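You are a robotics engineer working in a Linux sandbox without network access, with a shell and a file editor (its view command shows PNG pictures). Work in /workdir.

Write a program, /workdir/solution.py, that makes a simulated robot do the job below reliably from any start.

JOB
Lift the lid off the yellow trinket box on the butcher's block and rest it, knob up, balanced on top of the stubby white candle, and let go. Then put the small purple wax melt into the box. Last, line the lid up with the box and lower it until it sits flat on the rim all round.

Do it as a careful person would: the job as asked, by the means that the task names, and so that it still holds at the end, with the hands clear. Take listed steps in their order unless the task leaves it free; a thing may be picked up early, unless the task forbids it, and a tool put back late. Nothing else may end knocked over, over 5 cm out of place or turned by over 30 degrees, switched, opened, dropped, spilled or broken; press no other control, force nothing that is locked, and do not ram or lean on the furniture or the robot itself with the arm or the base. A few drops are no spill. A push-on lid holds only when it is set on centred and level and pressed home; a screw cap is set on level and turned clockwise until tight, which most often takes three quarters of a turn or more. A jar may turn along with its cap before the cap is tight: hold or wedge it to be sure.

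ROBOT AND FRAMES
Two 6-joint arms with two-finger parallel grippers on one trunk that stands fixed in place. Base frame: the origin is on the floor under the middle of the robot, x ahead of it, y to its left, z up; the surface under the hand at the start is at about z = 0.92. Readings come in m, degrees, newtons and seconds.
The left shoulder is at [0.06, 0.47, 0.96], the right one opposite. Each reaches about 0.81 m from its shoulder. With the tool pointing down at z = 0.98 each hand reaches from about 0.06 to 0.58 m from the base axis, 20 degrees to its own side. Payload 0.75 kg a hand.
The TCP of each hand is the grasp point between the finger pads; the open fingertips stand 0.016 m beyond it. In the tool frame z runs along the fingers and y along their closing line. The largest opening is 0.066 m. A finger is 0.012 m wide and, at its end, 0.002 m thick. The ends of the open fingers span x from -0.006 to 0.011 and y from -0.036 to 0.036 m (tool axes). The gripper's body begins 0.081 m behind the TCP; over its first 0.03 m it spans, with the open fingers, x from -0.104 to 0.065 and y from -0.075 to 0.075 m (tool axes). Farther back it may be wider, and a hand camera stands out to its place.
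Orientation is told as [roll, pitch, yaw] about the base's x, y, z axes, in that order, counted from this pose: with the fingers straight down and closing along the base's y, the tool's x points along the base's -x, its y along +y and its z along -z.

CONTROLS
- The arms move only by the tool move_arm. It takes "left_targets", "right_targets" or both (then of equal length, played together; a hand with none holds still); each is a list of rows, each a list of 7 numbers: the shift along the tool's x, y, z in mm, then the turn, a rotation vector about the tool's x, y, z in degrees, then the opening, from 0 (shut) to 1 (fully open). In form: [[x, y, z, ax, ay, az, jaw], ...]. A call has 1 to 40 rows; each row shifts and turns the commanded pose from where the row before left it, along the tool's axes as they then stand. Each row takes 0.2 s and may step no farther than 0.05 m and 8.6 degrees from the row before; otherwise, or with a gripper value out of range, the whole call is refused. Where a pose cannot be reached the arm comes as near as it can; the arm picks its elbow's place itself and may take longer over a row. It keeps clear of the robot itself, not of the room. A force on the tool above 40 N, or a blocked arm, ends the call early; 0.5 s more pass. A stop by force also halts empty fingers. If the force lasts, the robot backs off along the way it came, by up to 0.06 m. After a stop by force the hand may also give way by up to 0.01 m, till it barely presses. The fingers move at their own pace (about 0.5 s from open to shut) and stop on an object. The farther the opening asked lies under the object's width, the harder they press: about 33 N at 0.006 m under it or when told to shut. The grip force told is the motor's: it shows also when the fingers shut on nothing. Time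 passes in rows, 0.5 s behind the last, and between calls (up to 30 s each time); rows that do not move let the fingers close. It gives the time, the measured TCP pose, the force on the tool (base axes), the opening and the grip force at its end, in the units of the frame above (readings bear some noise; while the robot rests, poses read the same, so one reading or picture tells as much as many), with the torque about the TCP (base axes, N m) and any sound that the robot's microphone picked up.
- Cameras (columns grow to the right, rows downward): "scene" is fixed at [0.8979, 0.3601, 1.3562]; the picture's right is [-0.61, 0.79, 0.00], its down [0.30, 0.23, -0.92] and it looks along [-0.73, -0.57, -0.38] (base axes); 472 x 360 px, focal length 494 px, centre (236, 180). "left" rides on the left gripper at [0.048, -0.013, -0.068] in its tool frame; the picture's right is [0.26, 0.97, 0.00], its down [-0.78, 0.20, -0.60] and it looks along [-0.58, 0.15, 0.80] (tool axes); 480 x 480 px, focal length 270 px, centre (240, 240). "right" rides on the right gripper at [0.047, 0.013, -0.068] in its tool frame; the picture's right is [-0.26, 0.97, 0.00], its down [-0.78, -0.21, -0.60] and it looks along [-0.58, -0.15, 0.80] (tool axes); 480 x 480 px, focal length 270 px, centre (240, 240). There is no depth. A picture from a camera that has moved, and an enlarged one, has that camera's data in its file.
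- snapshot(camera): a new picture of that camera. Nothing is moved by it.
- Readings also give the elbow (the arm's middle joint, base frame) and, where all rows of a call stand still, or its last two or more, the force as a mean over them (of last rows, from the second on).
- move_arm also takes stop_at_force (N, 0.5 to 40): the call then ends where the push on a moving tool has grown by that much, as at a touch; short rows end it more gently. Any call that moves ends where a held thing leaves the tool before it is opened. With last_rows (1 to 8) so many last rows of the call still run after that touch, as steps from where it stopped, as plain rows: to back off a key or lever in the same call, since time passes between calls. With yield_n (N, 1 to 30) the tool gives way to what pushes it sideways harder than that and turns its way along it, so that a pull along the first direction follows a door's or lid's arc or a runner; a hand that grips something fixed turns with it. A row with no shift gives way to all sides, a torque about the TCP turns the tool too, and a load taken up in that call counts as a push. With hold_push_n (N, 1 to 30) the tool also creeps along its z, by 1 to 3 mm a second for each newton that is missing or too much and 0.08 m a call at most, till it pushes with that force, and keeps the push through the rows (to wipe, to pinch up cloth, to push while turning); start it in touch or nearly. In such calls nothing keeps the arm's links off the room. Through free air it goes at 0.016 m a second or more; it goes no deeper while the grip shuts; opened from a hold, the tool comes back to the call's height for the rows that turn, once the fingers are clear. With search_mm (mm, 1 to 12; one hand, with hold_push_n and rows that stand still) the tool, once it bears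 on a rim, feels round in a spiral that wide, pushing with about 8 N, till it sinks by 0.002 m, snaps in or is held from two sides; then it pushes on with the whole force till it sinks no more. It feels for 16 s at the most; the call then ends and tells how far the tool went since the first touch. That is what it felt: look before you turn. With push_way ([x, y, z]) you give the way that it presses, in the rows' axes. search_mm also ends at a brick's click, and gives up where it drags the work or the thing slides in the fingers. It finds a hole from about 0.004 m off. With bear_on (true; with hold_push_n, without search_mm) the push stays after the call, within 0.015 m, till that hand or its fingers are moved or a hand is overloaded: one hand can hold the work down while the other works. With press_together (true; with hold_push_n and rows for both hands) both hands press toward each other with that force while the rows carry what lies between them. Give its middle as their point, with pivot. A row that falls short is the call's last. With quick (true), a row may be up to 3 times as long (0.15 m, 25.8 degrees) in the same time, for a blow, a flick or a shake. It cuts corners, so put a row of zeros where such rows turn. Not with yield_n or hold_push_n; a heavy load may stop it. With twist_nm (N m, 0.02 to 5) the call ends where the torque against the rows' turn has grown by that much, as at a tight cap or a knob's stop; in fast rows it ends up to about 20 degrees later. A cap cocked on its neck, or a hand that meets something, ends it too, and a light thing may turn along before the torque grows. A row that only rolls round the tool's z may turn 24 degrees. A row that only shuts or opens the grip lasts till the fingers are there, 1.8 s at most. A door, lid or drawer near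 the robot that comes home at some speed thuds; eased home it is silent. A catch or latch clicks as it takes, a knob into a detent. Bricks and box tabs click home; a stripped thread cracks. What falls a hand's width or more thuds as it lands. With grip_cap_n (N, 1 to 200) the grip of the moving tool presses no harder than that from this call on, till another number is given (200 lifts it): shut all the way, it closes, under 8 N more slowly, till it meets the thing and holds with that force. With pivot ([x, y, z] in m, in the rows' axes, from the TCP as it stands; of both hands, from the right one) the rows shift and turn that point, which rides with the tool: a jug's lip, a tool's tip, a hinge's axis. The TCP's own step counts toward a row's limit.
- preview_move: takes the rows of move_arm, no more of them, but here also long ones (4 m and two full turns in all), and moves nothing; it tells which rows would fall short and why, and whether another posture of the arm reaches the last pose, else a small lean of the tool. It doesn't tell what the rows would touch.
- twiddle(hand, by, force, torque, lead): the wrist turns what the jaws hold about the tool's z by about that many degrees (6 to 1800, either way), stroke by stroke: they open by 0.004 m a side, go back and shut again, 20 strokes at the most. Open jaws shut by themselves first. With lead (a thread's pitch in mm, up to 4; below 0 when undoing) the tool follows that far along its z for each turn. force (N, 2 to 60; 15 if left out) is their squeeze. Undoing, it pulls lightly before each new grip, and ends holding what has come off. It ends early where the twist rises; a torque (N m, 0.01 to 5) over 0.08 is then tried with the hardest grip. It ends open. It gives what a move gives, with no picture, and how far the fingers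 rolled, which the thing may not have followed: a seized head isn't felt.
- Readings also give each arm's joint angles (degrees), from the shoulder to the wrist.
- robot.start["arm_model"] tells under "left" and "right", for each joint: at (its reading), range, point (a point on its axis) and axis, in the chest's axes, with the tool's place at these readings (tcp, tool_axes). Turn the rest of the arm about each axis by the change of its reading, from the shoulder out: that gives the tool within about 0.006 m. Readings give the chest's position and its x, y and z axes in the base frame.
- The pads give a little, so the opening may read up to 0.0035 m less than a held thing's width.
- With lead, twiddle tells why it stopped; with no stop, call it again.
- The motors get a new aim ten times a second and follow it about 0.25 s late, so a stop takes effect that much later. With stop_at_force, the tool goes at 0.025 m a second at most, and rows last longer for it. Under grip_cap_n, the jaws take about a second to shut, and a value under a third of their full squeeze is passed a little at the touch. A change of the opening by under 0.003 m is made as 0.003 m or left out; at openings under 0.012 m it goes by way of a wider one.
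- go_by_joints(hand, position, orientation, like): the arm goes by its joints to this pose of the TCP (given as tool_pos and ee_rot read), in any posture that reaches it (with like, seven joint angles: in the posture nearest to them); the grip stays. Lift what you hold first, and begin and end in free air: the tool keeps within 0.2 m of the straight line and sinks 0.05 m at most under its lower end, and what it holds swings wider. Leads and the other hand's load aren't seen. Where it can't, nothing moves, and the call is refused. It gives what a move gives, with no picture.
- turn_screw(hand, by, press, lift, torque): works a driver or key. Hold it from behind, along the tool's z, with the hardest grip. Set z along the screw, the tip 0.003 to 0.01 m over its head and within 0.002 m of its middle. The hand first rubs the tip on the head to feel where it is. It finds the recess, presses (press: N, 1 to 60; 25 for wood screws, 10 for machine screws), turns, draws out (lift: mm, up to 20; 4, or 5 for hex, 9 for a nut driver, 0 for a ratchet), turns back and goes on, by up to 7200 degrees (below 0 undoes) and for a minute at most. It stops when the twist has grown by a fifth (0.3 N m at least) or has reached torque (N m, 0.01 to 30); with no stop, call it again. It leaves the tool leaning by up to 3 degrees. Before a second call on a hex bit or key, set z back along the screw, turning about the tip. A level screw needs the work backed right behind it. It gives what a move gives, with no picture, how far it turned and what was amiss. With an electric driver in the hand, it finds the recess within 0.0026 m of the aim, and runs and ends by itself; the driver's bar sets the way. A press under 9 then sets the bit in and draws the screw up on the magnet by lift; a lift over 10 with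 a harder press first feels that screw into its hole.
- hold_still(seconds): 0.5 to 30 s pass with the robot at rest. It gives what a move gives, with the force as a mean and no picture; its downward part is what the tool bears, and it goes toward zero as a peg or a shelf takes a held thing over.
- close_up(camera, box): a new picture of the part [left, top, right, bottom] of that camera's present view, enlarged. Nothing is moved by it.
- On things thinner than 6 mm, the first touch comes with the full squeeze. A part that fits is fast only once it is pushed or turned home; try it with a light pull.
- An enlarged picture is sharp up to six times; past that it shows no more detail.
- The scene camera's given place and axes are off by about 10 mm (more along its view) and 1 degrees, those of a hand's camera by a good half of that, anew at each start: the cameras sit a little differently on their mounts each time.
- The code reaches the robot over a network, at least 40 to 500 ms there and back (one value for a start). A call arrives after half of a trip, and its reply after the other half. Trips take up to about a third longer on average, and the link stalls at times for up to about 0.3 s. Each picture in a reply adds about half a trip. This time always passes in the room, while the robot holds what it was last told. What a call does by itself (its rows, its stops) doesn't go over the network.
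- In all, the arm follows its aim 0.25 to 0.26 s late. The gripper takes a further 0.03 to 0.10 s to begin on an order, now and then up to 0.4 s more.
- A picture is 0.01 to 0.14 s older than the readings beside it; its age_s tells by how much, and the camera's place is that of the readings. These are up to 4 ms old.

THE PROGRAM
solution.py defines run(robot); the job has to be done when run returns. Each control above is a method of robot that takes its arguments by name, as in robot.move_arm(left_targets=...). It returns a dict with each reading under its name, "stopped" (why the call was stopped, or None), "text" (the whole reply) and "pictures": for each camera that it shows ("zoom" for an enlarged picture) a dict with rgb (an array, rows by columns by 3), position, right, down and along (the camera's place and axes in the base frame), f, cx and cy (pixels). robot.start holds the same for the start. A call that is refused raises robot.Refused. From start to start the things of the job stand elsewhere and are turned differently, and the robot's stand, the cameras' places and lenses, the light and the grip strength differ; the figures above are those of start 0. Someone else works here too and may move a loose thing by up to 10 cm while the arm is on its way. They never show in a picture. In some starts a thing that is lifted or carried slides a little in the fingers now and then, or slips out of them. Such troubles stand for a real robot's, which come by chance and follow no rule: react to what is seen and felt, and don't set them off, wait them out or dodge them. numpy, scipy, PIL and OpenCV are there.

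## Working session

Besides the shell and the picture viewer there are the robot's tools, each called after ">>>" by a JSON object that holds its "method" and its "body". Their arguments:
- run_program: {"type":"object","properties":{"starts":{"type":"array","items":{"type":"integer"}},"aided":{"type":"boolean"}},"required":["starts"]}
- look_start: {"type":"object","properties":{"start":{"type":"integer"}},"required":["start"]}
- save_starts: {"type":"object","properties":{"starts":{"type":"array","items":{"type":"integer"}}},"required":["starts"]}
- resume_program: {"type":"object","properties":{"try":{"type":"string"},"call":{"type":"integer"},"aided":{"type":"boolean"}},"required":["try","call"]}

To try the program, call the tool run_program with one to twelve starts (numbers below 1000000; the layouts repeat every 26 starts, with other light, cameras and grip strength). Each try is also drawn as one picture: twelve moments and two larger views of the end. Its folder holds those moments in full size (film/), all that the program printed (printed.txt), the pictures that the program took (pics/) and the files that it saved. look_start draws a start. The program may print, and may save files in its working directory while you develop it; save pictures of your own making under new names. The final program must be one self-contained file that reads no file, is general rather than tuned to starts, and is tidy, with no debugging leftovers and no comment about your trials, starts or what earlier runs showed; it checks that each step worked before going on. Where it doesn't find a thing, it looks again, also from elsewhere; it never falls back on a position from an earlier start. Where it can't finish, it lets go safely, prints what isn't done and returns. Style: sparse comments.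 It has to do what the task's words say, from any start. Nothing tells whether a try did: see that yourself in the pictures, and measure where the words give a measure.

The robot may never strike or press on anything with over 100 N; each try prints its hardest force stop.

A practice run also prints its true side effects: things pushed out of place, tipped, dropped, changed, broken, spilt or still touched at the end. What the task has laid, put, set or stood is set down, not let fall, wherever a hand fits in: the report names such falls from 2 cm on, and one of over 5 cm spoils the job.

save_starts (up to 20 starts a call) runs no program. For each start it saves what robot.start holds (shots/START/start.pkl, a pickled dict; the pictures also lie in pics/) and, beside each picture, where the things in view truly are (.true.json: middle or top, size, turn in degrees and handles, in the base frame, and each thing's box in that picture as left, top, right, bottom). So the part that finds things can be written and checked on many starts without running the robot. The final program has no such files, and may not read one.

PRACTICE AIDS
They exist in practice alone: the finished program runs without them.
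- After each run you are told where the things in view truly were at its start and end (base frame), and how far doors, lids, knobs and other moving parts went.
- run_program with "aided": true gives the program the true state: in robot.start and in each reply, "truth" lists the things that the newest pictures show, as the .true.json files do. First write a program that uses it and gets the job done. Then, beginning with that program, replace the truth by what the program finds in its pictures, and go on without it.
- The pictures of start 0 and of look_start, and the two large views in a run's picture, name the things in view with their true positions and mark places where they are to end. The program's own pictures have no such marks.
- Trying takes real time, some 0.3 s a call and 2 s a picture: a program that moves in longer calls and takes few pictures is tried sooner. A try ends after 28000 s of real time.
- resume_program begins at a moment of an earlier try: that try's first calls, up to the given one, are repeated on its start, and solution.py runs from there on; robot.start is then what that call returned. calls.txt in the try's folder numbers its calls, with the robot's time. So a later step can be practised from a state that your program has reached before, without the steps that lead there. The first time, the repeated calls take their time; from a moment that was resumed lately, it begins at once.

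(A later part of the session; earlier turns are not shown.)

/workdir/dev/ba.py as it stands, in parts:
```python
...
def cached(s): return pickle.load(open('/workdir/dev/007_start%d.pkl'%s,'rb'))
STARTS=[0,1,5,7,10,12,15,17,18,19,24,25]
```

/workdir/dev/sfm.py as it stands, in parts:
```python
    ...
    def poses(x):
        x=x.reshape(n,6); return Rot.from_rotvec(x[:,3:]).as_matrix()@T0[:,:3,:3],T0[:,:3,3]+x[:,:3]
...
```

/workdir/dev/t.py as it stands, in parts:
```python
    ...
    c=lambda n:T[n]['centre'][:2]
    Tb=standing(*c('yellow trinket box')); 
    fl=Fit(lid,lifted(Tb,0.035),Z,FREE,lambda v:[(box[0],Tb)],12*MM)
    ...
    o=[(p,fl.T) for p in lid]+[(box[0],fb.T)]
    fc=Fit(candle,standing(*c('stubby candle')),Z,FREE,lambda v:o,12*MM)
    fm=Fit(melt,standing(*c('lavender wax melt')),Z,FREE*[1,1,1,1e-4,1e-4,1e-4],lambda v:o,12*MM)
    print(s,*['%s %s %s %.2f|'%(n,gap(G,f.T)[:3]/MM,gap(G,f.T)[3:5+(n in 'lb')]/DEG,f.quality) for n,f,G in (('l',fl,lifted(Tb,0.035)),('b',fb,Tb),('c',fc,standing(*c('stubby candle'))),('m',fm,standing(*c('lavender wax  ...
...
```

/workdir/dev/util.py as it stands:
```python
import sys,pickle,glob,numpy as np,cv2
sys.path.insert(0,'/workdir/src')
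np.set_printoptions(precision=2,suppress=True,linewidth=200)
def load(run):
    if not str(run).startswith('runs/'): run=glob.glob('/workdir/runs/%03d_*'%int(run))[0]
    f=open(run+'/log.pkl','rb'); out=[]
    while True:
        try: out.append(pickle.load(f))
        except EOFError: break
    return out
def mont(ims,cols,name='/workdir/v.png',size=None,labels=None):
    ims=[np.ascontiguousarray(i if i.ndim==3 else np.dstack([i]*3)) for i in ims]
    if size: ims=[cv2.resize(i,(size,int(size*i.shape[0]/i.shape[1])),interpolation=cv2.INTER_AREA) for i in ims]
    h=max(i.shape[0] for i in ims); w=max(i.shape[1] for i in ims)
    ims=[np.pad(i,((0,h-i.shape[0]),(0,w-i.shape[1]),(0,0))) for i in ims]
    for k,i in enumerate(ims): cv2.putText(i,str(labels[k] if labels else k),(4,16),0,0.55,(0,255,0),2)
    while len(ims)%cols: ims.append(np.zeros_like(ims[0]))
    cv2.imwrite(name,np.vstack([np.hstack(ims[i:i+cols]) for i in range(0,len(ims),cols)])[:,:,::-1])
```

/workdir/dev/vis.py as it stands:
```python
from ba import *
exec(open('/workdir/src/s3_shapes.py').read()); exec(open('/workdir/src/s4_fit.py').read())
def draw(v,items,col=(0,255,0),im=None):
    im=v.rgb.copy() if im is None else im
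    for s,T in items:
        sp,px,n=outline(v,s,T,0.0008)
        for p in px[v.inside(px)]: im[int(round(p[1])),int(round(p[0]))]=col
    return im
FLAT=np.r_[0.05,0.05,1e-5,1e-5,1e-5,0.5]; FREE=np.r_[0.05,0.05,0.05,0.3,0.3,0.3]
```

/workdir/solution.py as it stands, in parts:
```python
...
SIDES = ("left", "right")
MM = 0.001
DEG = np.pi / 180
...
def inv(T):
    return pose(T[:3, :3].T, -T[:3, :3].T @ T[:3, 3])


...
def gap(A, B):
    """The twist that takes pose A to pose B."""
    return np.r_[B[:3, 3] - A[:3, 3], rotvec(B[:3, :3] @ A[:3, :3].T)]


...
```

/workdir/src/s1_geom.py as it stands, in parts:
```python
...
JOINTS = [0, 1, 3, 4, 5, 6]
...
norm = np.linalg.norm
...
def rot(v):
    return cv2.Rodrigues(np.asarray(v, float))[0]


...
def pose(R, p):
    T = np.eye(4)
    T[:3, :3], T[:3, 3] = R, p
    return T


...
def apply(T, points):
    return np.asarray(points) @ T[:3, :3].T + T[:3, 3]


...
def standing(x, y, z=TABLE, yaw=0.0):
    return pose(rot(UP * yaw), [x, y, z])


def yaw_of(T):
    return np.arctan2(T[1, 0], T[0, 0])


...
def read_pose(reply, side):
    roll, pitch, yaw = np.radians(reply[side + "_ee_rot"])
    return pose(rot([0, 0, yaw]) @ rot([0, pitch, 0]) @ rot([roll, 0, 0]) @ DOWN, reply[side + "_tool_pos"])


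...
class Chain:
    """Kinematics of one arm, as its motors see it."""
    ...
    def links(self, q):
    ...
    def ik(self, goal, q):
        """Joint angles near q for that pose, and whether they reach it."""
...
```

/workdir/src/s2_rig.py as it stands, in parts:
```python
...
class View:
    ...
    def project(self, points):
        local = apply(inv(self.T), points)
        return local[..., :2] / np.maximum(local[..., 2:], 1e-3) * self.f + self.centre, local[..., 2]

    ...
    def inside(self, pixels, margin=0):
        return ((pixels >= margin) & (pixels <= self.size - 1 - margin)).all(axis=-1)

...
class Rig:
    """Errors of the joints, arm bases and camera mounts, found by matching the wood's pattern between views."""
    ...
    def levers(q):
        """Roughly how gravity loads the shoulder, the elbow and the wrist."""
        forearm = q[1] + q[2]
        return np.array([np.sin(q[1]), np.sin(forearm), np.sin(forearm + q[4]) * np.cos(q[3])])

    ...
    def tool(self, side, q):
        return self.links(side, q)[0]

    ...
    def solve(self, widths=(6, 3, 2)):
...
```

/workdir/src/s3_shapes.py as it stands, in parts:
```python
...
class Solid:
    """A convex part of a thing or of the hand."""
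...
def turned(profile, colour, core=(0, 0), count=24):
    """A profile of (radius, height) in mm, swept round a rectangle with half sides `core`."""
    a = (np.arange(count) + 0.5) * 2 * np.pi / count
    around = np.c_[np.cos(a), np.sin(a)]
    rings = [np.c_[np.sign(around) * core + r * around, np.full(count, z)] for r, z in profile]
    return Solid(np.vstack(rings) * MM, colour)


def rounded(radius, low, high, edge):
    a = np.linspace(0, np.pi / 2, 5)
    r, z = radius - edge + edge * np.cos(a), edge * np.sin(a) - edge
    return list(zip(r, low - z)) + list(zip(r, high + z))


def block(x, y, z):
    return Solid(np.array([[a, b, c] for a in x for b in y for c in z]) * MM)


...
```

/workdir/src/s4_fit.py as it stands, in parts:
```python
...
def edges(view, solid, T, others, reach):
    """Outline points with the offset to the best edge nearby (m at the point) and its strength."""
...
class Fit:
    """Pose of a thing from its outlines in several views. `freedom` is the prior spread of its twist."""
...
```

View /workdir/v.png

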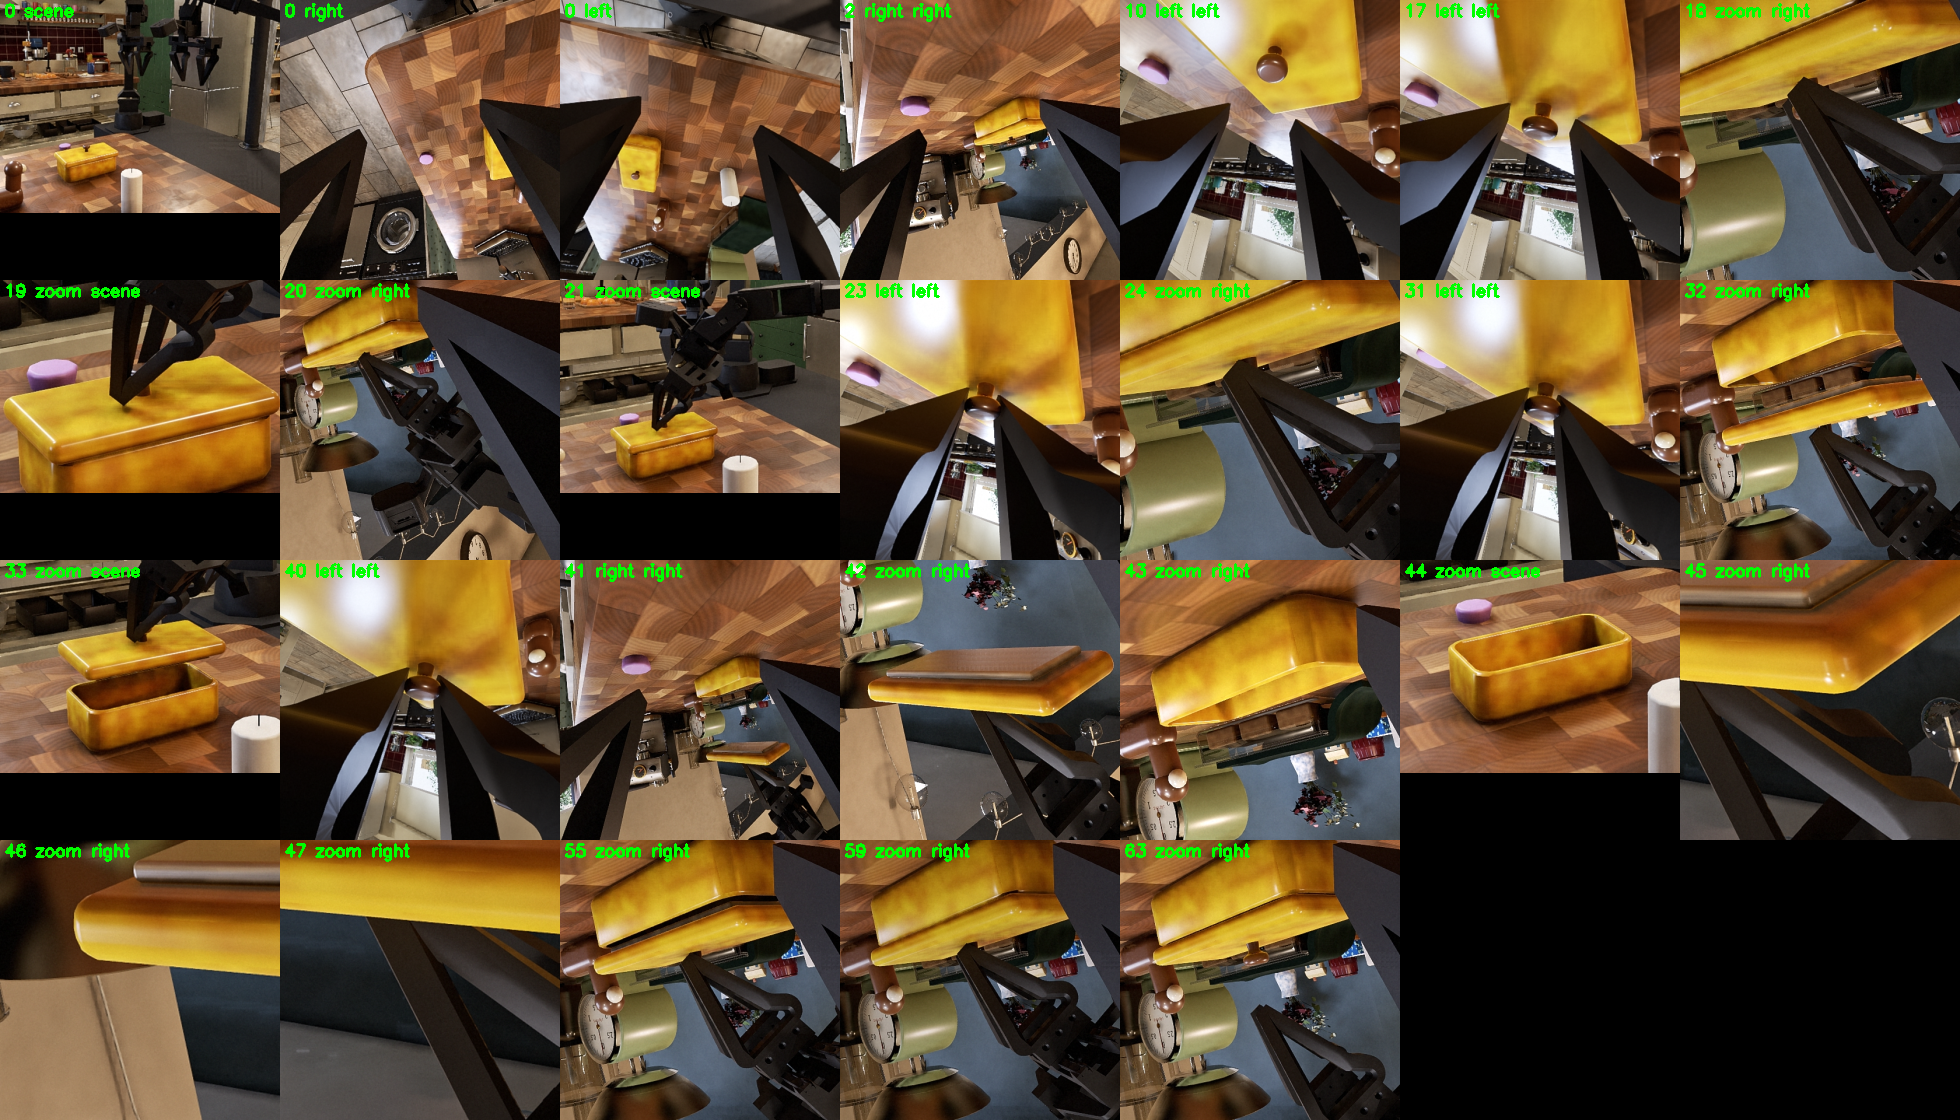

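```bash
cd /workdir && cat > dev/shape.py <<'EOF'
from vis import *
P=dict(sa=68,sb=40.5,sR=5,se=4,slo=5,shi=17,kr=9,ke=4,klo=27,khi=36,tr=4,
 ba=65,bb=37.5,bR=10,be=3,cr=18.8,ce=2,ch=85,mr0=14.5,mr1=17.2,mh=14,me=1.5)
def make(P):
    g=type('G',(),P)
    lid=[turned(rounded(g.sR,g.slo,g.shi,min(g.se,g.sR)),yellow,(g.sa-g.sR,g.sb-g.sR)),turned(rounded(g.kr,g.klo,g.khi,g.ke),brown),turned([(g.tr,g.shi),(g.tr,g.klo+1)],brown)]
    box=[turned([(g.bR-g.be,0),(g.bR,g.be),(g.bR,39),(g.bR-1,40)],yellow,(g.ba-g.bR,g.bb-g.bR))]
    candle=[turned([(g.cr,0),(g.cr,g.ch-g.ce),(g.cr-0.3*g.ce,g.ch-0.3*g.ce),(g.cr-g.ce,g.ch)],white)]
    melt=[turned([(g.mr0,0),(g.mr1,g.mh-g.me),(g.mr1-g.me,g.mh)],purple)]
    return dict(lid=lid,box=box,candle=candle,melt=melt)
keys=list(P); D=[cached(s) for s in STARTS]; poses={}
ROUND=FLAT*[1,1,1,1,1,1e-5]
for it in range(6):
    S=make(P); dS=[make({**P,k:P[k]-0.2}) for k in keys]
    A=np.eye(len(keys))/2**2; b=np.zeros(len(keys)); tot={}
    for s,(rig,V,T) in zip(STARTS,D):
        Z=[v for v in V if v.zoom]; c=lambda n:T[n]['centre'][:2]
        G=poses.setdefault(s,dict(lid=standing(*c('yellow trinket box'),0.955),box=standing(*c('yellow trinket box')),candle=standing(*c('stubby candle')),melt=standing(*c('lavender wax melt'))))
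        for n in S:
            o=[(p,G[m]) for m in S if m!=n for p in S[m]]; fr=FLAT if n in('lid','box') else ROUND
            f=Fit(S[n],G[n],Z,fr,lambda v:o,(12 if it==0 else 2.5)*MM); G[n]=f.T; tot.setdefault(n,[]).append(f.quality)
            AA=np.zeros((6+len(keys),)*2); bb=np.zeros(6+len(keys)); AA[:6,:6]=np.diag(1/fr**2)
            for view in Z:
                for j,solid in enumerate(S[n]):
                    found=edges(view,solid,f.T,o+[(x,f.T) for x in S[n] if x is not solid],2*MM)
                    if found is None: continue
                    spots,pixels,normals,scale,offset,strength=found
                    slope=-((pixels-view.centre)*normals).sum(1)/view.f
                    way=np.c_[normals,slope]@view.T[:3,:3].T; wl=way@f.T[:3,:3]
                    h=lambda so:(wl@so.points.T).max(1)
                    J=np.c_[way,np.cross(spots-f.T[:3,3],way),np.array([(h(solid)-h(d[n][j]))/0.2 for d in dS]).T]
                    noise=np.hypot(0.4*MM,0.6/scale); w=strength/noise**2/(1+(offset/(1.2*MM))**2)**2/4
                    AA+=J.T@(J*w[:,None]); bb+=J.T@(w*offset)
            K=AA[6:,:6]@np.linalg.inv(AA[:6,:6]); A+=AA[6:,6:]-K@AA[:6,6:]; b+=bb[6:]-K@bb[:6]
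    d=np.linalg.solve(A,b); P={k:P[k]+x for k,x in zip(keys,d)}
    print({k:round(float(v),1) for k,v in P.items()},{n:round(np.mean(q),2) for n,q in tot.items()},flush=True)
print(dict(zip(keys,np.sqrt(np.diag(np.linalg.inv(A))).round(2))))
ims=[]
for s,(rig,V,T) in zip(STARTS,D):
    G=poses[s]; print(s,gap(G['box'],G['lid'])[[0,1]]/MM,yaw_of(G['box'])/DEG,yaw_of(G['lid'])/DEG)
    Z=[v for v in V if v.zoom]
    if s in (0,5,15):
        for v in (Z[0],Z[3],Z[4],Z[-3]): ims.append(draw(v,[(p,G[m]) for m in S for p in S[m]]))
mont(ims,4)
EOF
time python dev/shape.py
```

```text
{'sa': 67.6, 'sb': 40.4, 'sR': 6.1, 'se': 5.1, 'slo': 5.1, 'shi': 18.3, 'kr': 8.8, 'ke': 4.1, 'klo': 27.3, 'khi': 35.3, 'tr': 3.9, 'ba': 64.6, 'bb': 37.4, 'bR': 12.2, 'be': 3.8, 'cr': 18.9, 'ce': 2.3, 'ch': 85.1, 'mr0': 14.5, 'mr1': 16.9, 'mh': 13.7, 'me': 1.6} {'lid': np.float64(0.88), 'box': np.float64(0.71), 'candle': np.float64(0.72), 'melt': np.float64(0.74)}
{'sa': 67.5, 'sb': 40.2, 'sR': 6.0, 'se': 5.1, 'slo': 5.3, 'shi': 18.7, 'kr': 8.7, 'ke': 3.9, 'klo': 27.7, 'khi': 35.1, 'tr': 3.8, 'ba': 64.6, 'bb': 37.3, 'bR': 13.4, 'be': 4.2, 'cr': 18.9, 'ce': 2.4, 'ch': 85.1, 'mr0': 14.5, 'mr1': 16.8, 'mh': 13.5, 'me': 1.3} {'lid': np.float64(0.9), 'box': np.float64(0.87), 'candle': np.float64(0.72), 'melt': np.float64(0.75)}
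{'sa': 67.4, 'sb': 40.2, 'sR': 6.0, 'se': 5.1, 'slo': 5.4, 'shi': 18.7, 'kr': 8.6, 'ke': 3.8, 'klo': 27.9, 'khi': 35.0, 'tr': 3.8, 'ba': 64.6, 'bb': 37.3, 'bR': 13.9, 'be': 4.4, 'cr': 18.9, 'ce': 2.4, 'ch': 85.1, 'mr0': 14.5, 'mr1': 16.8, 'mh': 13.3, 'me': 1.1} {'lid': np.float64(0.91), 'box': np.float64(0.9), 'candle': np.float64(0.72), 'melt': np.float64(0.75)}
{'sa': 67.4, 'sb': 40.2, 'sR': 6.0, 'se': 5.1, 'slo': 5.4, 'shi': 18.8, 'kr': 8.6, 'ke': 3.7, 'klo': 28.1, 'khi': 35.0, 'tr': 3.8, 'ba': 64.7, 'bb': 37.4, 'bR': 14.2, 'be': 4.4, 'cr': 18.9, 'ce': 2.4, 'ch': 85.1, 'mr0': 14.5, 'mr1': 16.8, 'mh': 13.2, 'me': 1.0} {'lid': np.float64(0.91), 'box': np.float64(0.9), 'candle': np.float64(0.72), 'melt': np.float64(0.75)}
{'sa': 67.4, 'sb': 40.2, 'sR': 6.0, 'se': 5.1, 'slo': 5.4, 'shi': 18.8, 'kr': 8.6, 'ke': 3.7, 'klo': 28.3, 'khi': 35.0, 'tr': 3.8, 'ba': 64.7, 'bb': 37.4, 'bR': 14.4, 'be': 4.5, 'cr': 18.9, 'ce': 2.4, 'ch': 85.1, 'mr0': 14.5, 'mr1': 16.8, 'mh': 13.1, 'me': 0.9} {'lid': np.float64(0.91), 'box': np.float64(0.9), 'candle': np.float64(0.72), 'melt': np.float64(0.75)}
{'sa': 67.4, 'sb': 40.2, 'sR': 6.0, 'se': 5.1, 'slo': 5.4, 'shi': 18.8, 'kr': 8.6, 'ke': 3.7, 'klo': 28.4, 'khi': 35.0, 'tr': 3.8, 'ba': 64.7, 'bb': 37.4, 'bR': 14.4, 'be': 4.5, 'cr': 18.9, 'ce': 2.4, 'ch': 85.1, 'mr0': 14.5, 'mr1': 16.8, 'mh': 13.0, 'me': 0.8} {'lid': np.float64(0.91), 'box': np.float64(0.9), 'candle': np.float64(0.72), 'melt': np.float64(0.75)}
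{'sa': np.float64(0.09), 'sb': np.float64(0.1), 'sR': np.float64(0.27), 'se': np.float64(0.34), 'slo': np.float64(0.19), 'shi': np.float64(0.14), 'kr': np.float64(0.04), 'ke': np.float64(0.24), 'klo': np.float64(0.19), 'khi': np.float64(0.13), 'tr': np.float64(0.1), 'ba': np.float64(0.07), 'bb': np.float64(0.06), 'bR': np.float64(0.21), 'be': np.float64(0.1), 'cr': np.float64(0.01), 'ce': np.float64(0.21), 'ch': np.float64(0.11), 'mr0': np.float64(0.04), 'mr1': np.float64(0.03), 'mh': np.float64(0.14), 'me': np.float64(0.17)}
0 [-0.07 -0.09] 0.01174800713939788 0.24887482892197835
1 [-0.02  0.12] -0.04166180332513624 0.05859691776306832
5 [-0.31 -0.01] 0.1023731734928401 -0.0204069376185953
7 [-0.25  0.01] -0.1433397271398944 -0.3240185061148988
10 [-0.43 -0.04] 0.04021557075056279 0.1569832925914375
12 [0.24 0.16] 0.01932319258904145 -0.21941897769426957
15 [-0.31  0.05] 0.30492386430539437 0.10541564533284783
17 [-0.15  0.12] 0.35436023397640876 0.19627231789287952
18 [-0.18 -0.02] 0.41272019148979927 0.37695461082399384
19 [-0.05  0.03] -0.10994556384691782 -0.24037318813296693
24 [-0.11 -0.09] -0.43452016840253493 -0.15742504329655474
25 [-0.3   0.39] 0.010068152017752793 -0.1807251455713106
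real	0m43.409s
user	0m42.131s
sys	0m1.427s
```

View /workdir/v.png

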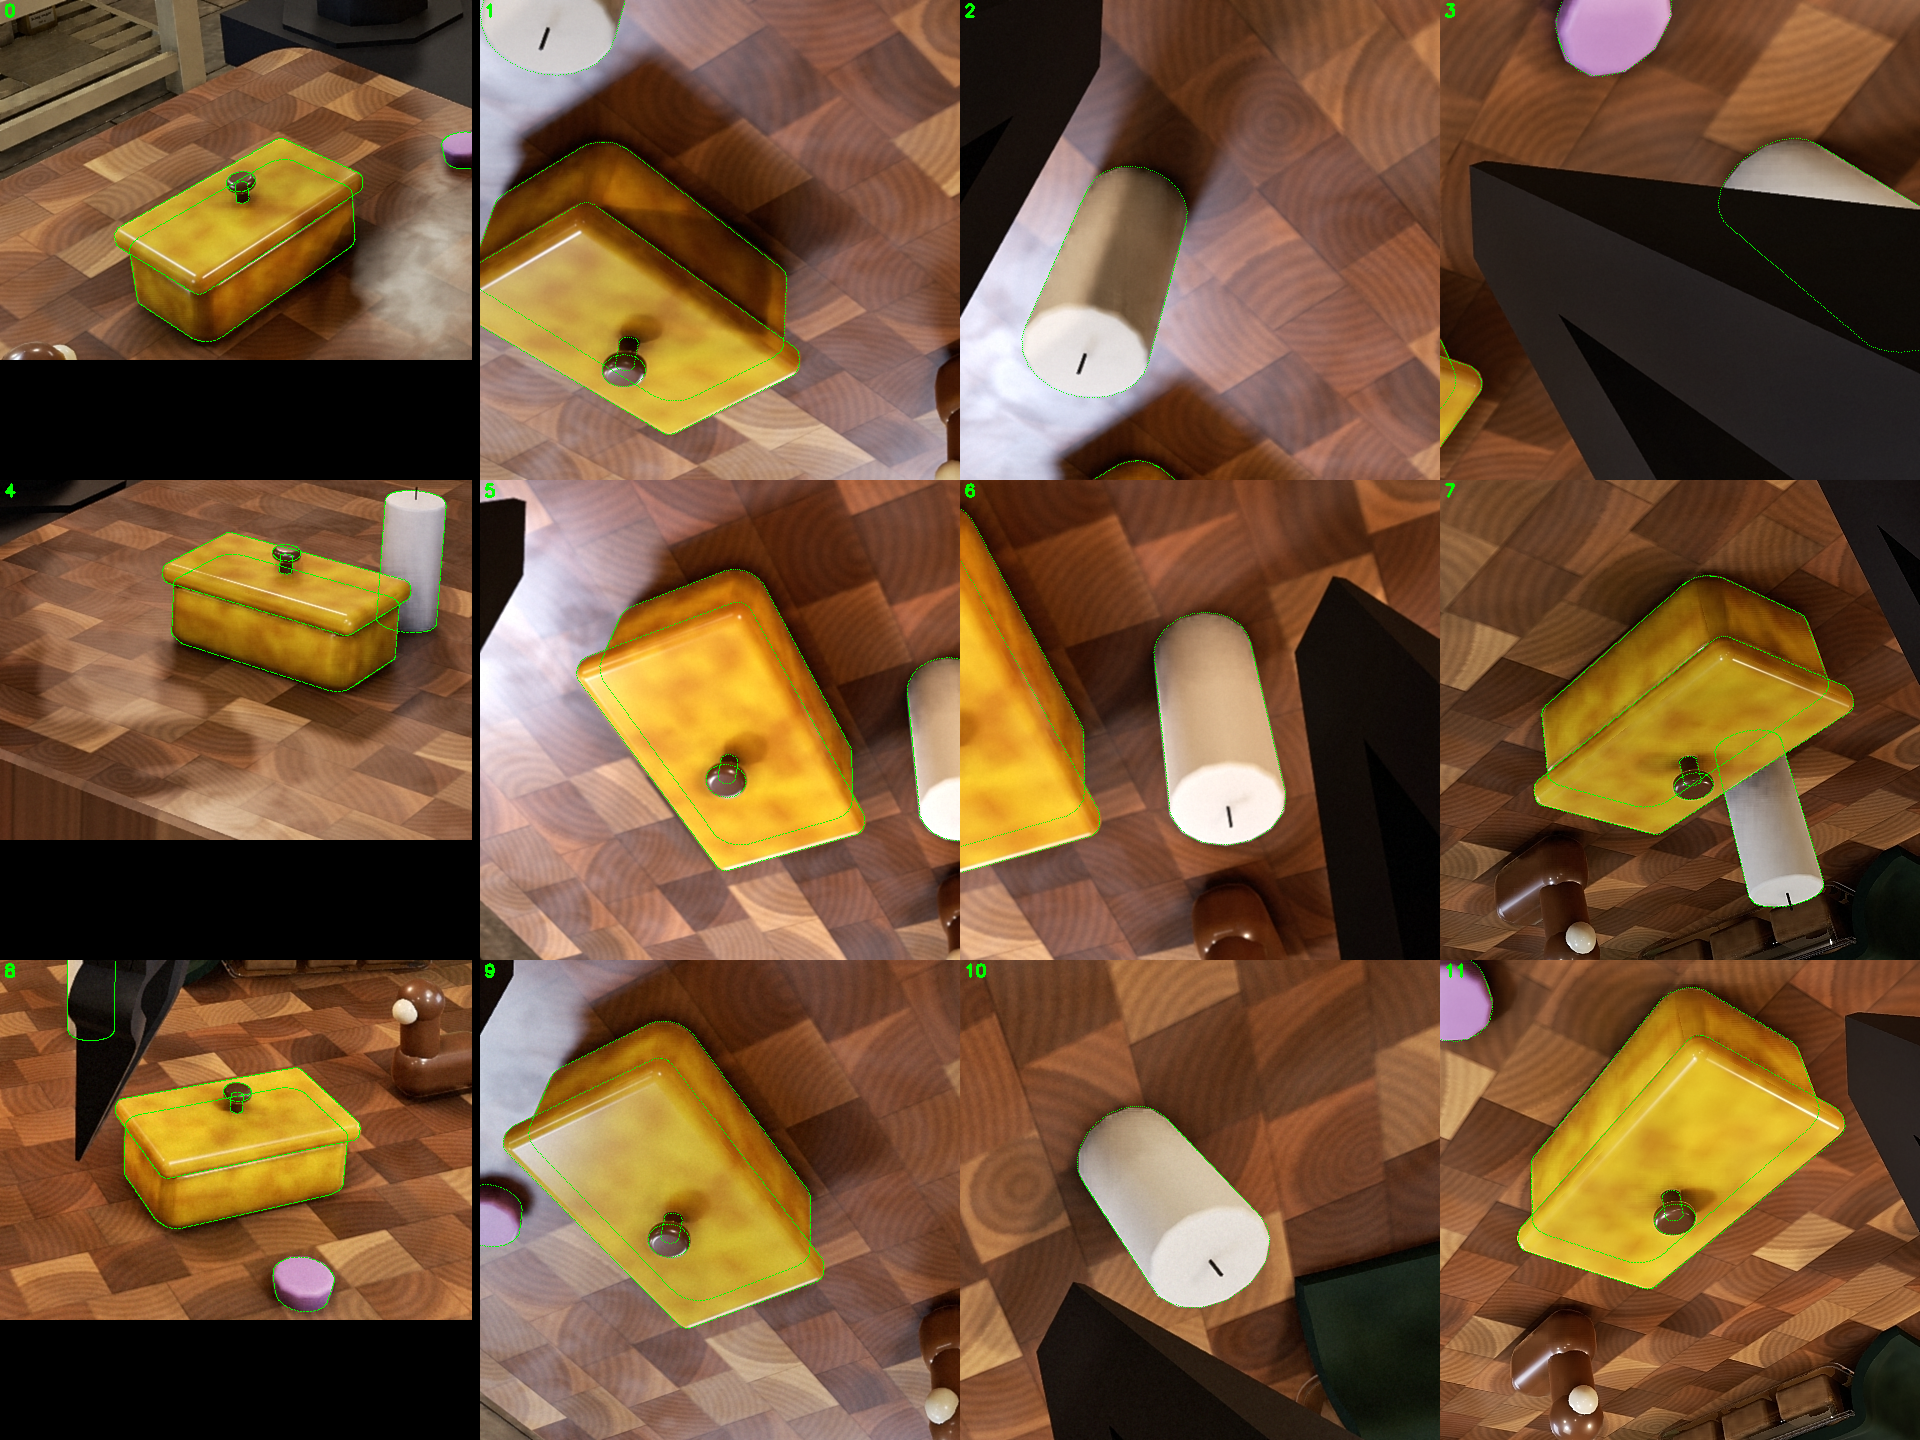

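```bash
cd /workdir
cat > dev/t3.py <<'EOF'
from vis import *
def finger(w,k):
    pts=[(-6,0,16),(6,0,16),(-6,2,16),(6,2,16),(-25,0,-55),(25,0,-55),(-25,22,-55),(25,22,-55),(-25,0,-81),(25,0,-81),(-25,22,-81),(25,22,-81)]
    return Solid(np.array([(x,k*(y+w*500),z) for x,y,z in pts])*MM)
ims=[]
for s in (0,5):
    rig,V,T=cached(s)
    W=[v for v in V if not v.zoom and v.camera!='scene']
    for v in (W[2],W[4],W[6],W[10]):
        it=[]
        for side in SIDES:
            q,w=v.hands[side]; Tt=rig.tool(side,v.q if v.camera==side else q)
            it+=[(finger(w,k),Tt) for k in (1,-1)]
        im=(255*(v.rgb/255)**0.5).astype(np.uint8)
        ims.append(draw(v,it,im=im))
mont(ims,4)
EOF
python dev/t3.py
```

```text
(no output)
```

View /workdir/v.png

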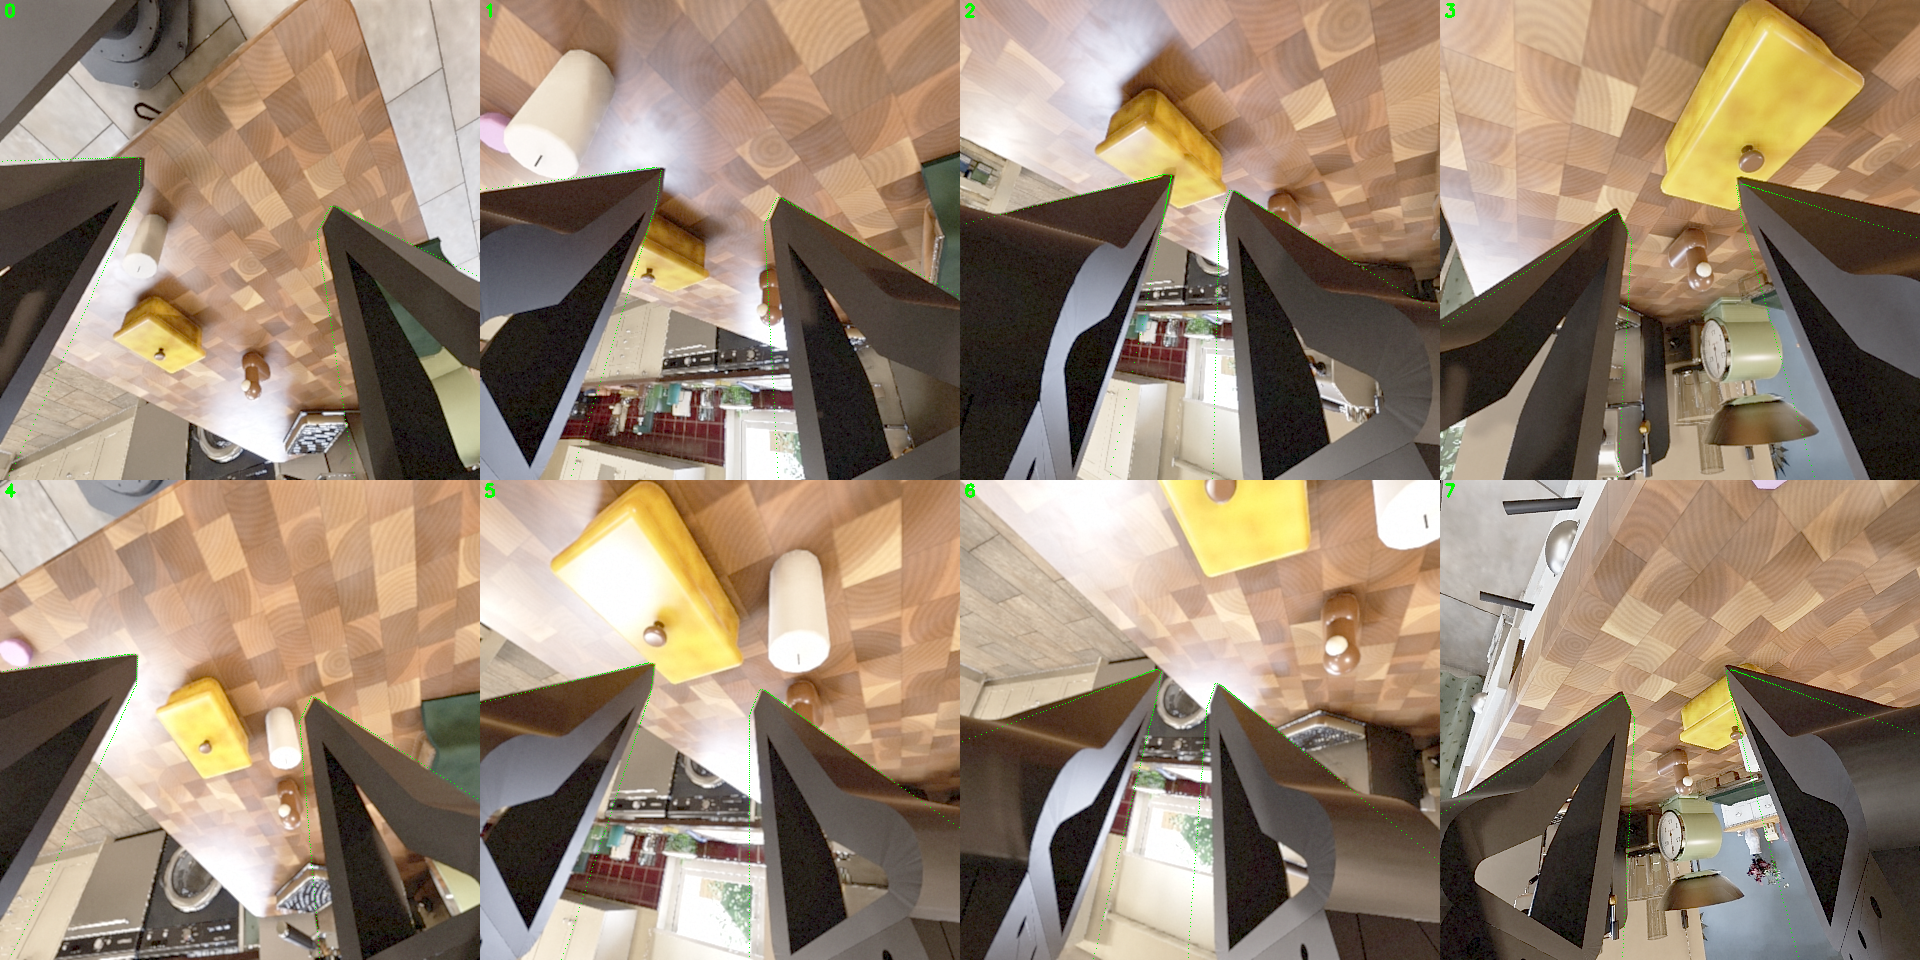

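```bash
cd /workdir && cat > dev/t3.py <<'EOF'
from vis import *
def finger(w,k):
    pts=[(-6,0,16),(6,0,16),(-6,2,16),(6,2,16),(-12,0,-60),(25,0,-55),(-12,26,-60),(28,26,-55),(-12,0,-81),(25,0,-81),(-12,26,-81),(25,26,-81)]
    return Solid(np.array([(x,k*(y+w*500),z) for x,y,z in pts])*MM)
ims=[]
for s in STARTS:
    rig,V,T=cached(s)
    v=[v for v in V if v.camera=='scene'][0]
    K=3
    v.rgb=cv2.resize(v.rgb,None,fx=K,fy=K,interpolation=cv2.INTER_CUBIC); v.f*=K; v.centre=(v.centre+0.5)*K-0.5; v.size=v.size*K
    im=(255*(v.rgb/255)**0.5).astype(np.uint8); cs=[]
    for side in SIDES:
        q,w=v.hands[side]; Tt=rig.tool(side,q)
        draw(v,[(finger(w,k),Tt) for k in (1,-1)],im=im)
        draw(v,[(block((-104,65),(-75,75),(-111,-81)),Tt)],(255,0,0),im=im)
        c=v.project(apply(Tt,[0,0,-0.09]))[0]
        if v.inside(c,60): cs.append(c)
    for c in cs:
        x,y=c.astype(int); P=np.pad(im,((300,300),(300,300),(0,0))); ims.append(P[y+300-240:y+300+240,x+300-240:x+300+240])
mont(ims[:12],4)
EOF
python dev/t3.py
```

```text
(no output)
```

View /workdir/v.png

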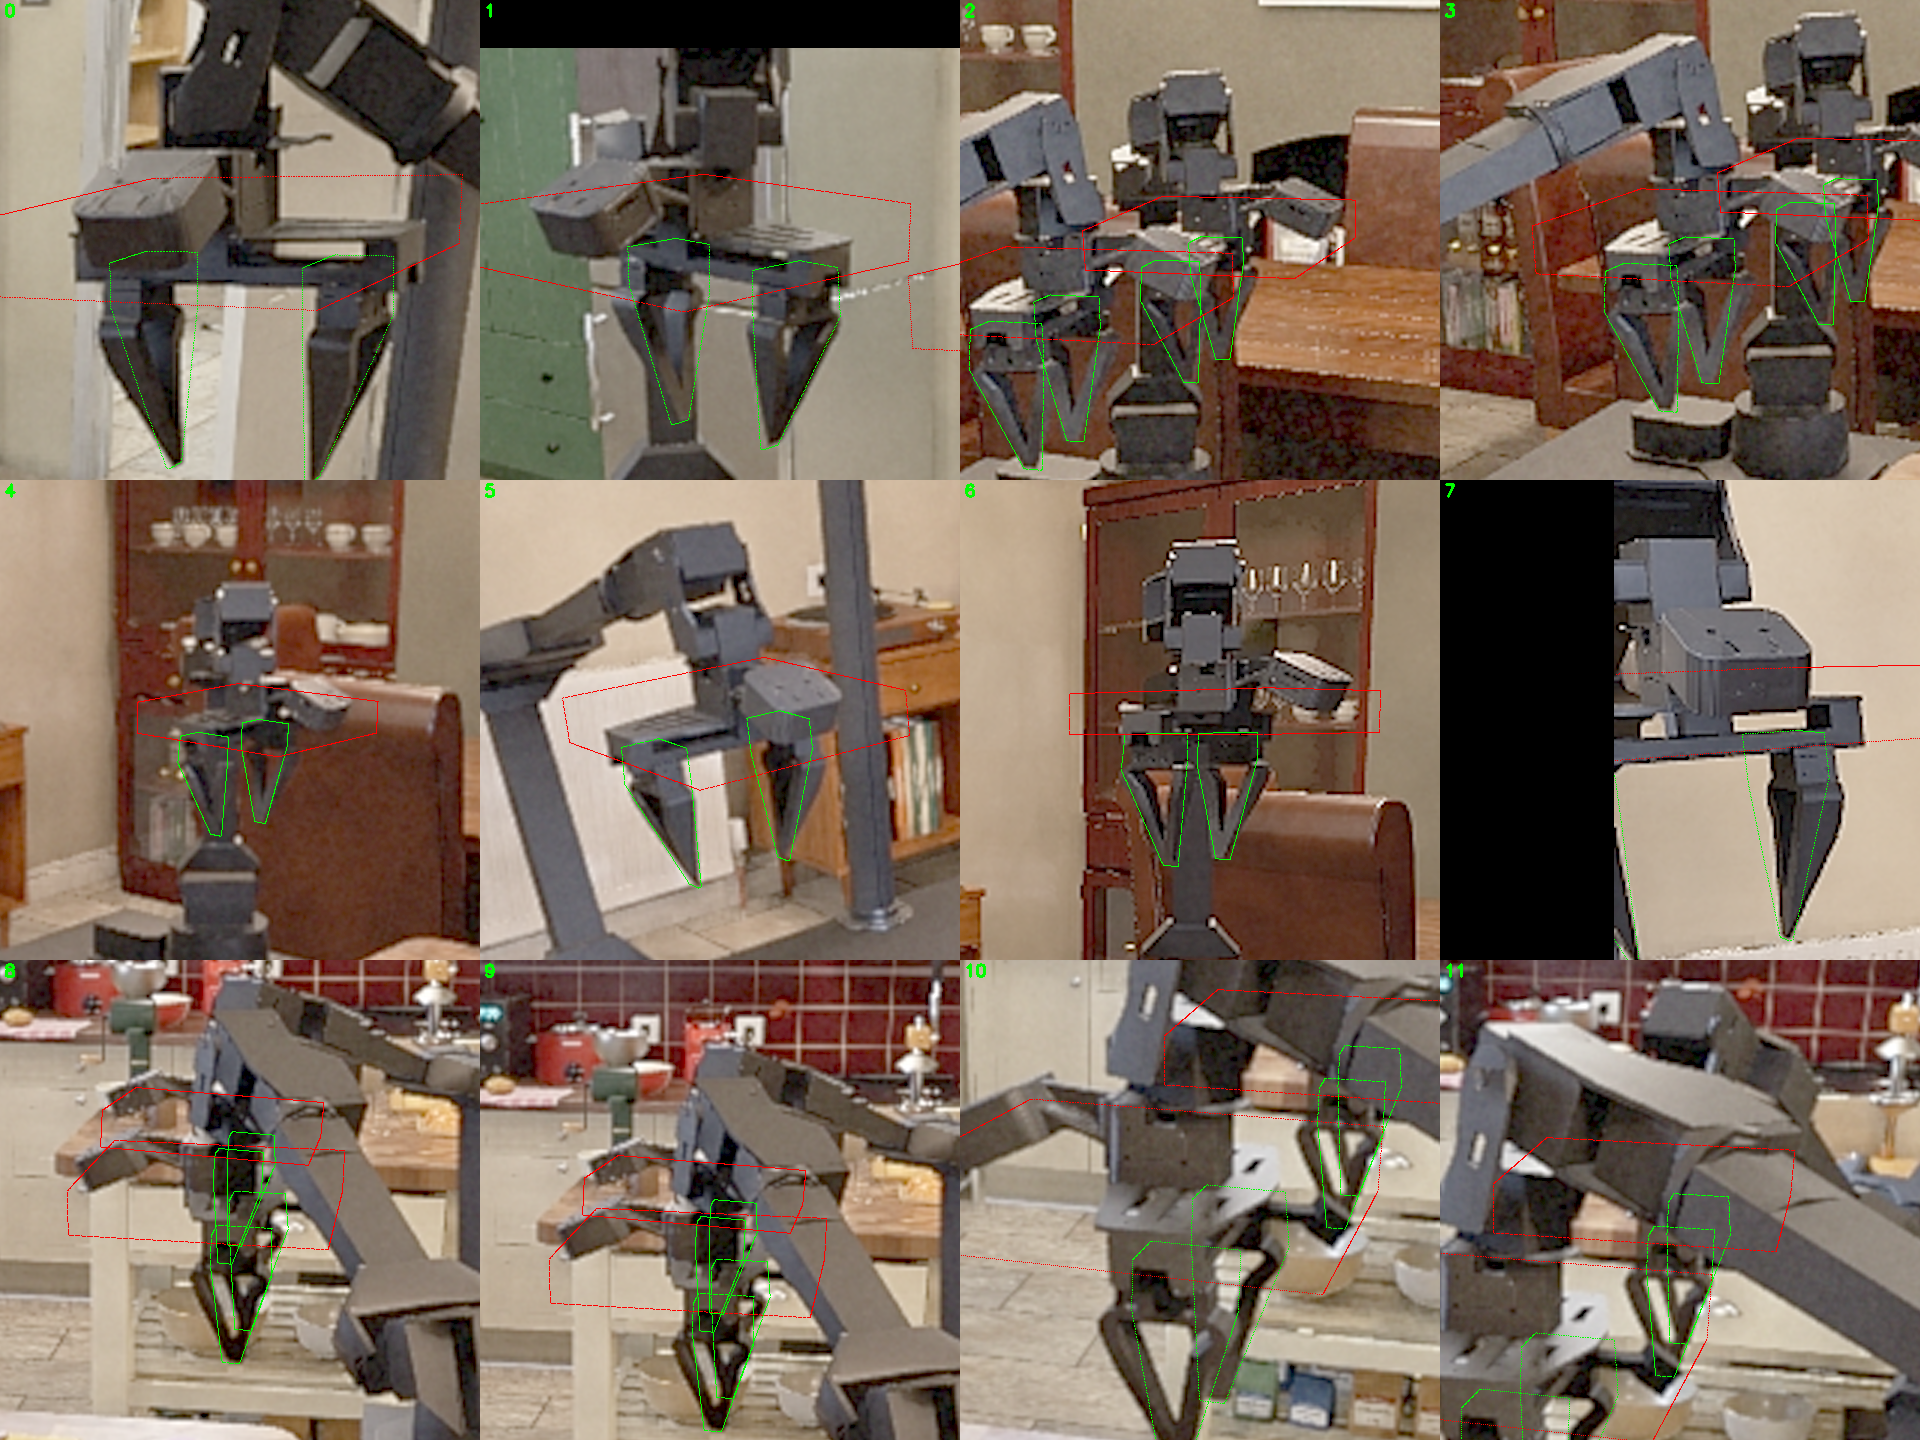

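```bash
cd /workdir && cat > dev/t4.py <<'EOF'
from ba import *
# commanded vs measured joints in the survey logs
rowsall=[]
for run in sorted(glob.glob('runs/007_*')):
    L=load(run); st=L[0][2]; ch={s:Chain(st,s) for s in SIDES}; aim={s:read_pose(st,s) for s in SIDES}; qc={s:ch[s].at for s in SIDES}
    mis=[]
    for n,k,r in L[1:]:
        if n!='move_arm': continue
        s='left' if 'left_targets' in k else 'right'; qs=[qc[s]]
        for row in k[s+'_targets']:
            aim[s]=aim[s]@pose(rot(np.radians(row[3:6])),np.array(row[:3])*MM)
            if any(row[:6]): qs.append(ch[s].ik(aim[s],qs[-1])[0])
        qc[s]=qs[-1]; qr=np.radians(r[s+'_joint angles'])[JOINTS]; qm=ch[s].ik(read_pose(r,s),qr)[0]
        mis.append(qm-qr)
        if len(qs)>2: rowsall.append(np.r_[int(run.split('start')[1]),s=='left',(qs[-1]-qs[-2])/DEG,(qc[s]-qm)/DEG,qm/DEG,Rig.levers(qm)])
    print(run,np.abs(mis).max(0)/DEG)
R=np.array(rowsall); np.save('dev/play.npy',R)
for j in range(6):
    for sg in (-1,1):
        m=R[:,2+j]*sg>0.3; o=R[m,8+j]
        print(j,sg,m.sum(),np.percentile(o,[5,25,50,75,95]), 'by start',np.array([np.median(R[m&(R[:,0]==s),8+j]) for s in STARTS]))
c=ch['left']; print(c.range/DEG); print(c.point,c.axis); T,ax,pt=c.links(c.at); print(norm(np.diff(pt,axis=0),axis=1)*1000,apply(inv(T),pt)*1000)
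EOF
python dev/t4.py
```

```text
runs/007_start0 [0.09 0.1  0.27 0.12 0.21 0.08]
runs/007_start1 [0.08 0.14 0.19 0.11 0.13 0.12]
runs/007_start10 [0.09 0.1  0.15 0.1  0.11 0.07]
runs/007_start12 [0.08 0.13 0.2  0.1  0.1  0.09]
runs/007_start15 [0.1  0.11 0.24 0.1  0.16 0.08]
runs/007_start17 [0.06 0.07 0.11 0.09 0.15 0.09]
runs/007_start18 [0.06 0.18 0.29 0.09 0.16 0.08]
runs/007_start19 [0.09 0.08 0.15 0.07 0.12 0.09]
runs/007_start24 [0.06 0.1  0.13 0.09 0.15 0.11]
runs/007_start25 [0.09 0.13 0.27 0.1  0.17 0.12]
runs/007_start5 [0.07 0.09 0.1  0.12 0.09 0.09]
runs/007_start7 [0.07 0.12 0.15 0.1  0.12 0.09]
0 -1 64 [-0.52 -0.21  0.    0.12  0.39] by start [-0.08  0.17  0.05 -0.01  0.06  0.05  0.04  0.03 -0.23 -0.3  -0.04 -0.01]
0 1 55 [-0.3  -0.06  0.16  0.33  0.52] by start [ 0.26  0.38 -0.01 -0.13  0.22  0.21  0.33  0.32 -0.09 -0.06 -0.23  0.21]
1 -1 64 [-2.01 -1.55 -1.26 -0.87 -0.63] by start [-0.92 -0.94 -1.59 -1.44 -1.13 -1.29 -1.07 -0.87 -1.35 -1.69 -1.11 -1.26]
1 1 103 [-0.28  0.11  0.39  0.71  1.01] by start [0.62 0.48 0.24 0.12 0.63 0.56 0.72 0.69 0.1  0.15 0.37 0.18]
2 -1 80 [-1.2  -0.52 -0.2   0.04  0.42] by start [-0.45  0.03 -0.31  0.09 -0.41 -0.07 -0.32 -0.23 -0.06 -0.22 -0.12 -0.03]
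2 1 87 [-0.44  0.17  0.31  0.55  0.81] by start [0.29 0.07 0.67 0.5  0.21 0.33 0.4  0.19 0.35 0.3  0.15 0.55]
3 -1 24 [-0.86 -0.67 -0.5   0.01  0.61] by start [-0.38 -0.79 -0.13  0.14 -0.67 -0.32 -0.76 -0.66  0.07  0.13  0.12 -0.08]
3 1 72 [-0.5  -0.26  0.06  0.45  0.88] by start [ 0.06 -0.25  0.13  0.35 -0.06  0.03 -0.16 -0.14  0.58  0.61  0.4   0.27]
4 -1 73 [-0.81 -0.55 -0.33 -0.23  0.11] by start [-0.25 -0.32 -0.46 -0.63 -0.3  -0.42 -0.08 -0.28 -0.55 -0.29 -0.42 -0.5 ]
4 1 111 [-0.25  0.    0.19  0.33  0.73] by start [0.16 0.17 0.1  0.24 0.43 0.04 0.2  0.27 0.1  0.16 0.22 0.13]
5 -1 71 [-0.71 -0.49 -0.27 -0.12  0.11] by start [-0.33 -0.06 -0.25 -0.36 -0.11 -0.23 -0.14 -0.23 -0.46 -0.44 -0.32 -0.39]
5 1 49 [-0.16  0.09  0.2   0.38  0.58] by start [0.24 0.2  0.25 0.28 0.29 0.18 0.47 0.29 0.14 0.16 0.08 0.2 ]
[[-175.  175.]
 [-104.   70.]
 [   2.  178.]
 [-175.  175.]
 [-105.  126.]
 [-175.  175.]]
[[0.06 0.47 0.91]
 [0.06 0.47 0.96]
 [0.13 0.39 1.25]
 [0.25 0.25 1.31]
 [0.31 0.17 1.35]
 [0.31 0.17 1.24]] [[ 0.    0.   -1.  ]
 [ 0.77  0.64  0.  ]
 [ 0.77  0.64  0.  ]
 [-0.61  0.72 -0.33]
 [ 0.77  0.64 -0.  ]
 [ 0.01 -0.01  1.  ]]
[ 48.   305.83 200.06  99.96 104.81] [[ 247.4   293.35  238.65]
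 [ 247.73  293.72  190.65]
 [ 181.87  215.63  -97.61]
 [  60.58   71.86 -165.74]
 [  -0.02    0.02 -199.81]
 [   0.05    0.02  -95.  ]]
```

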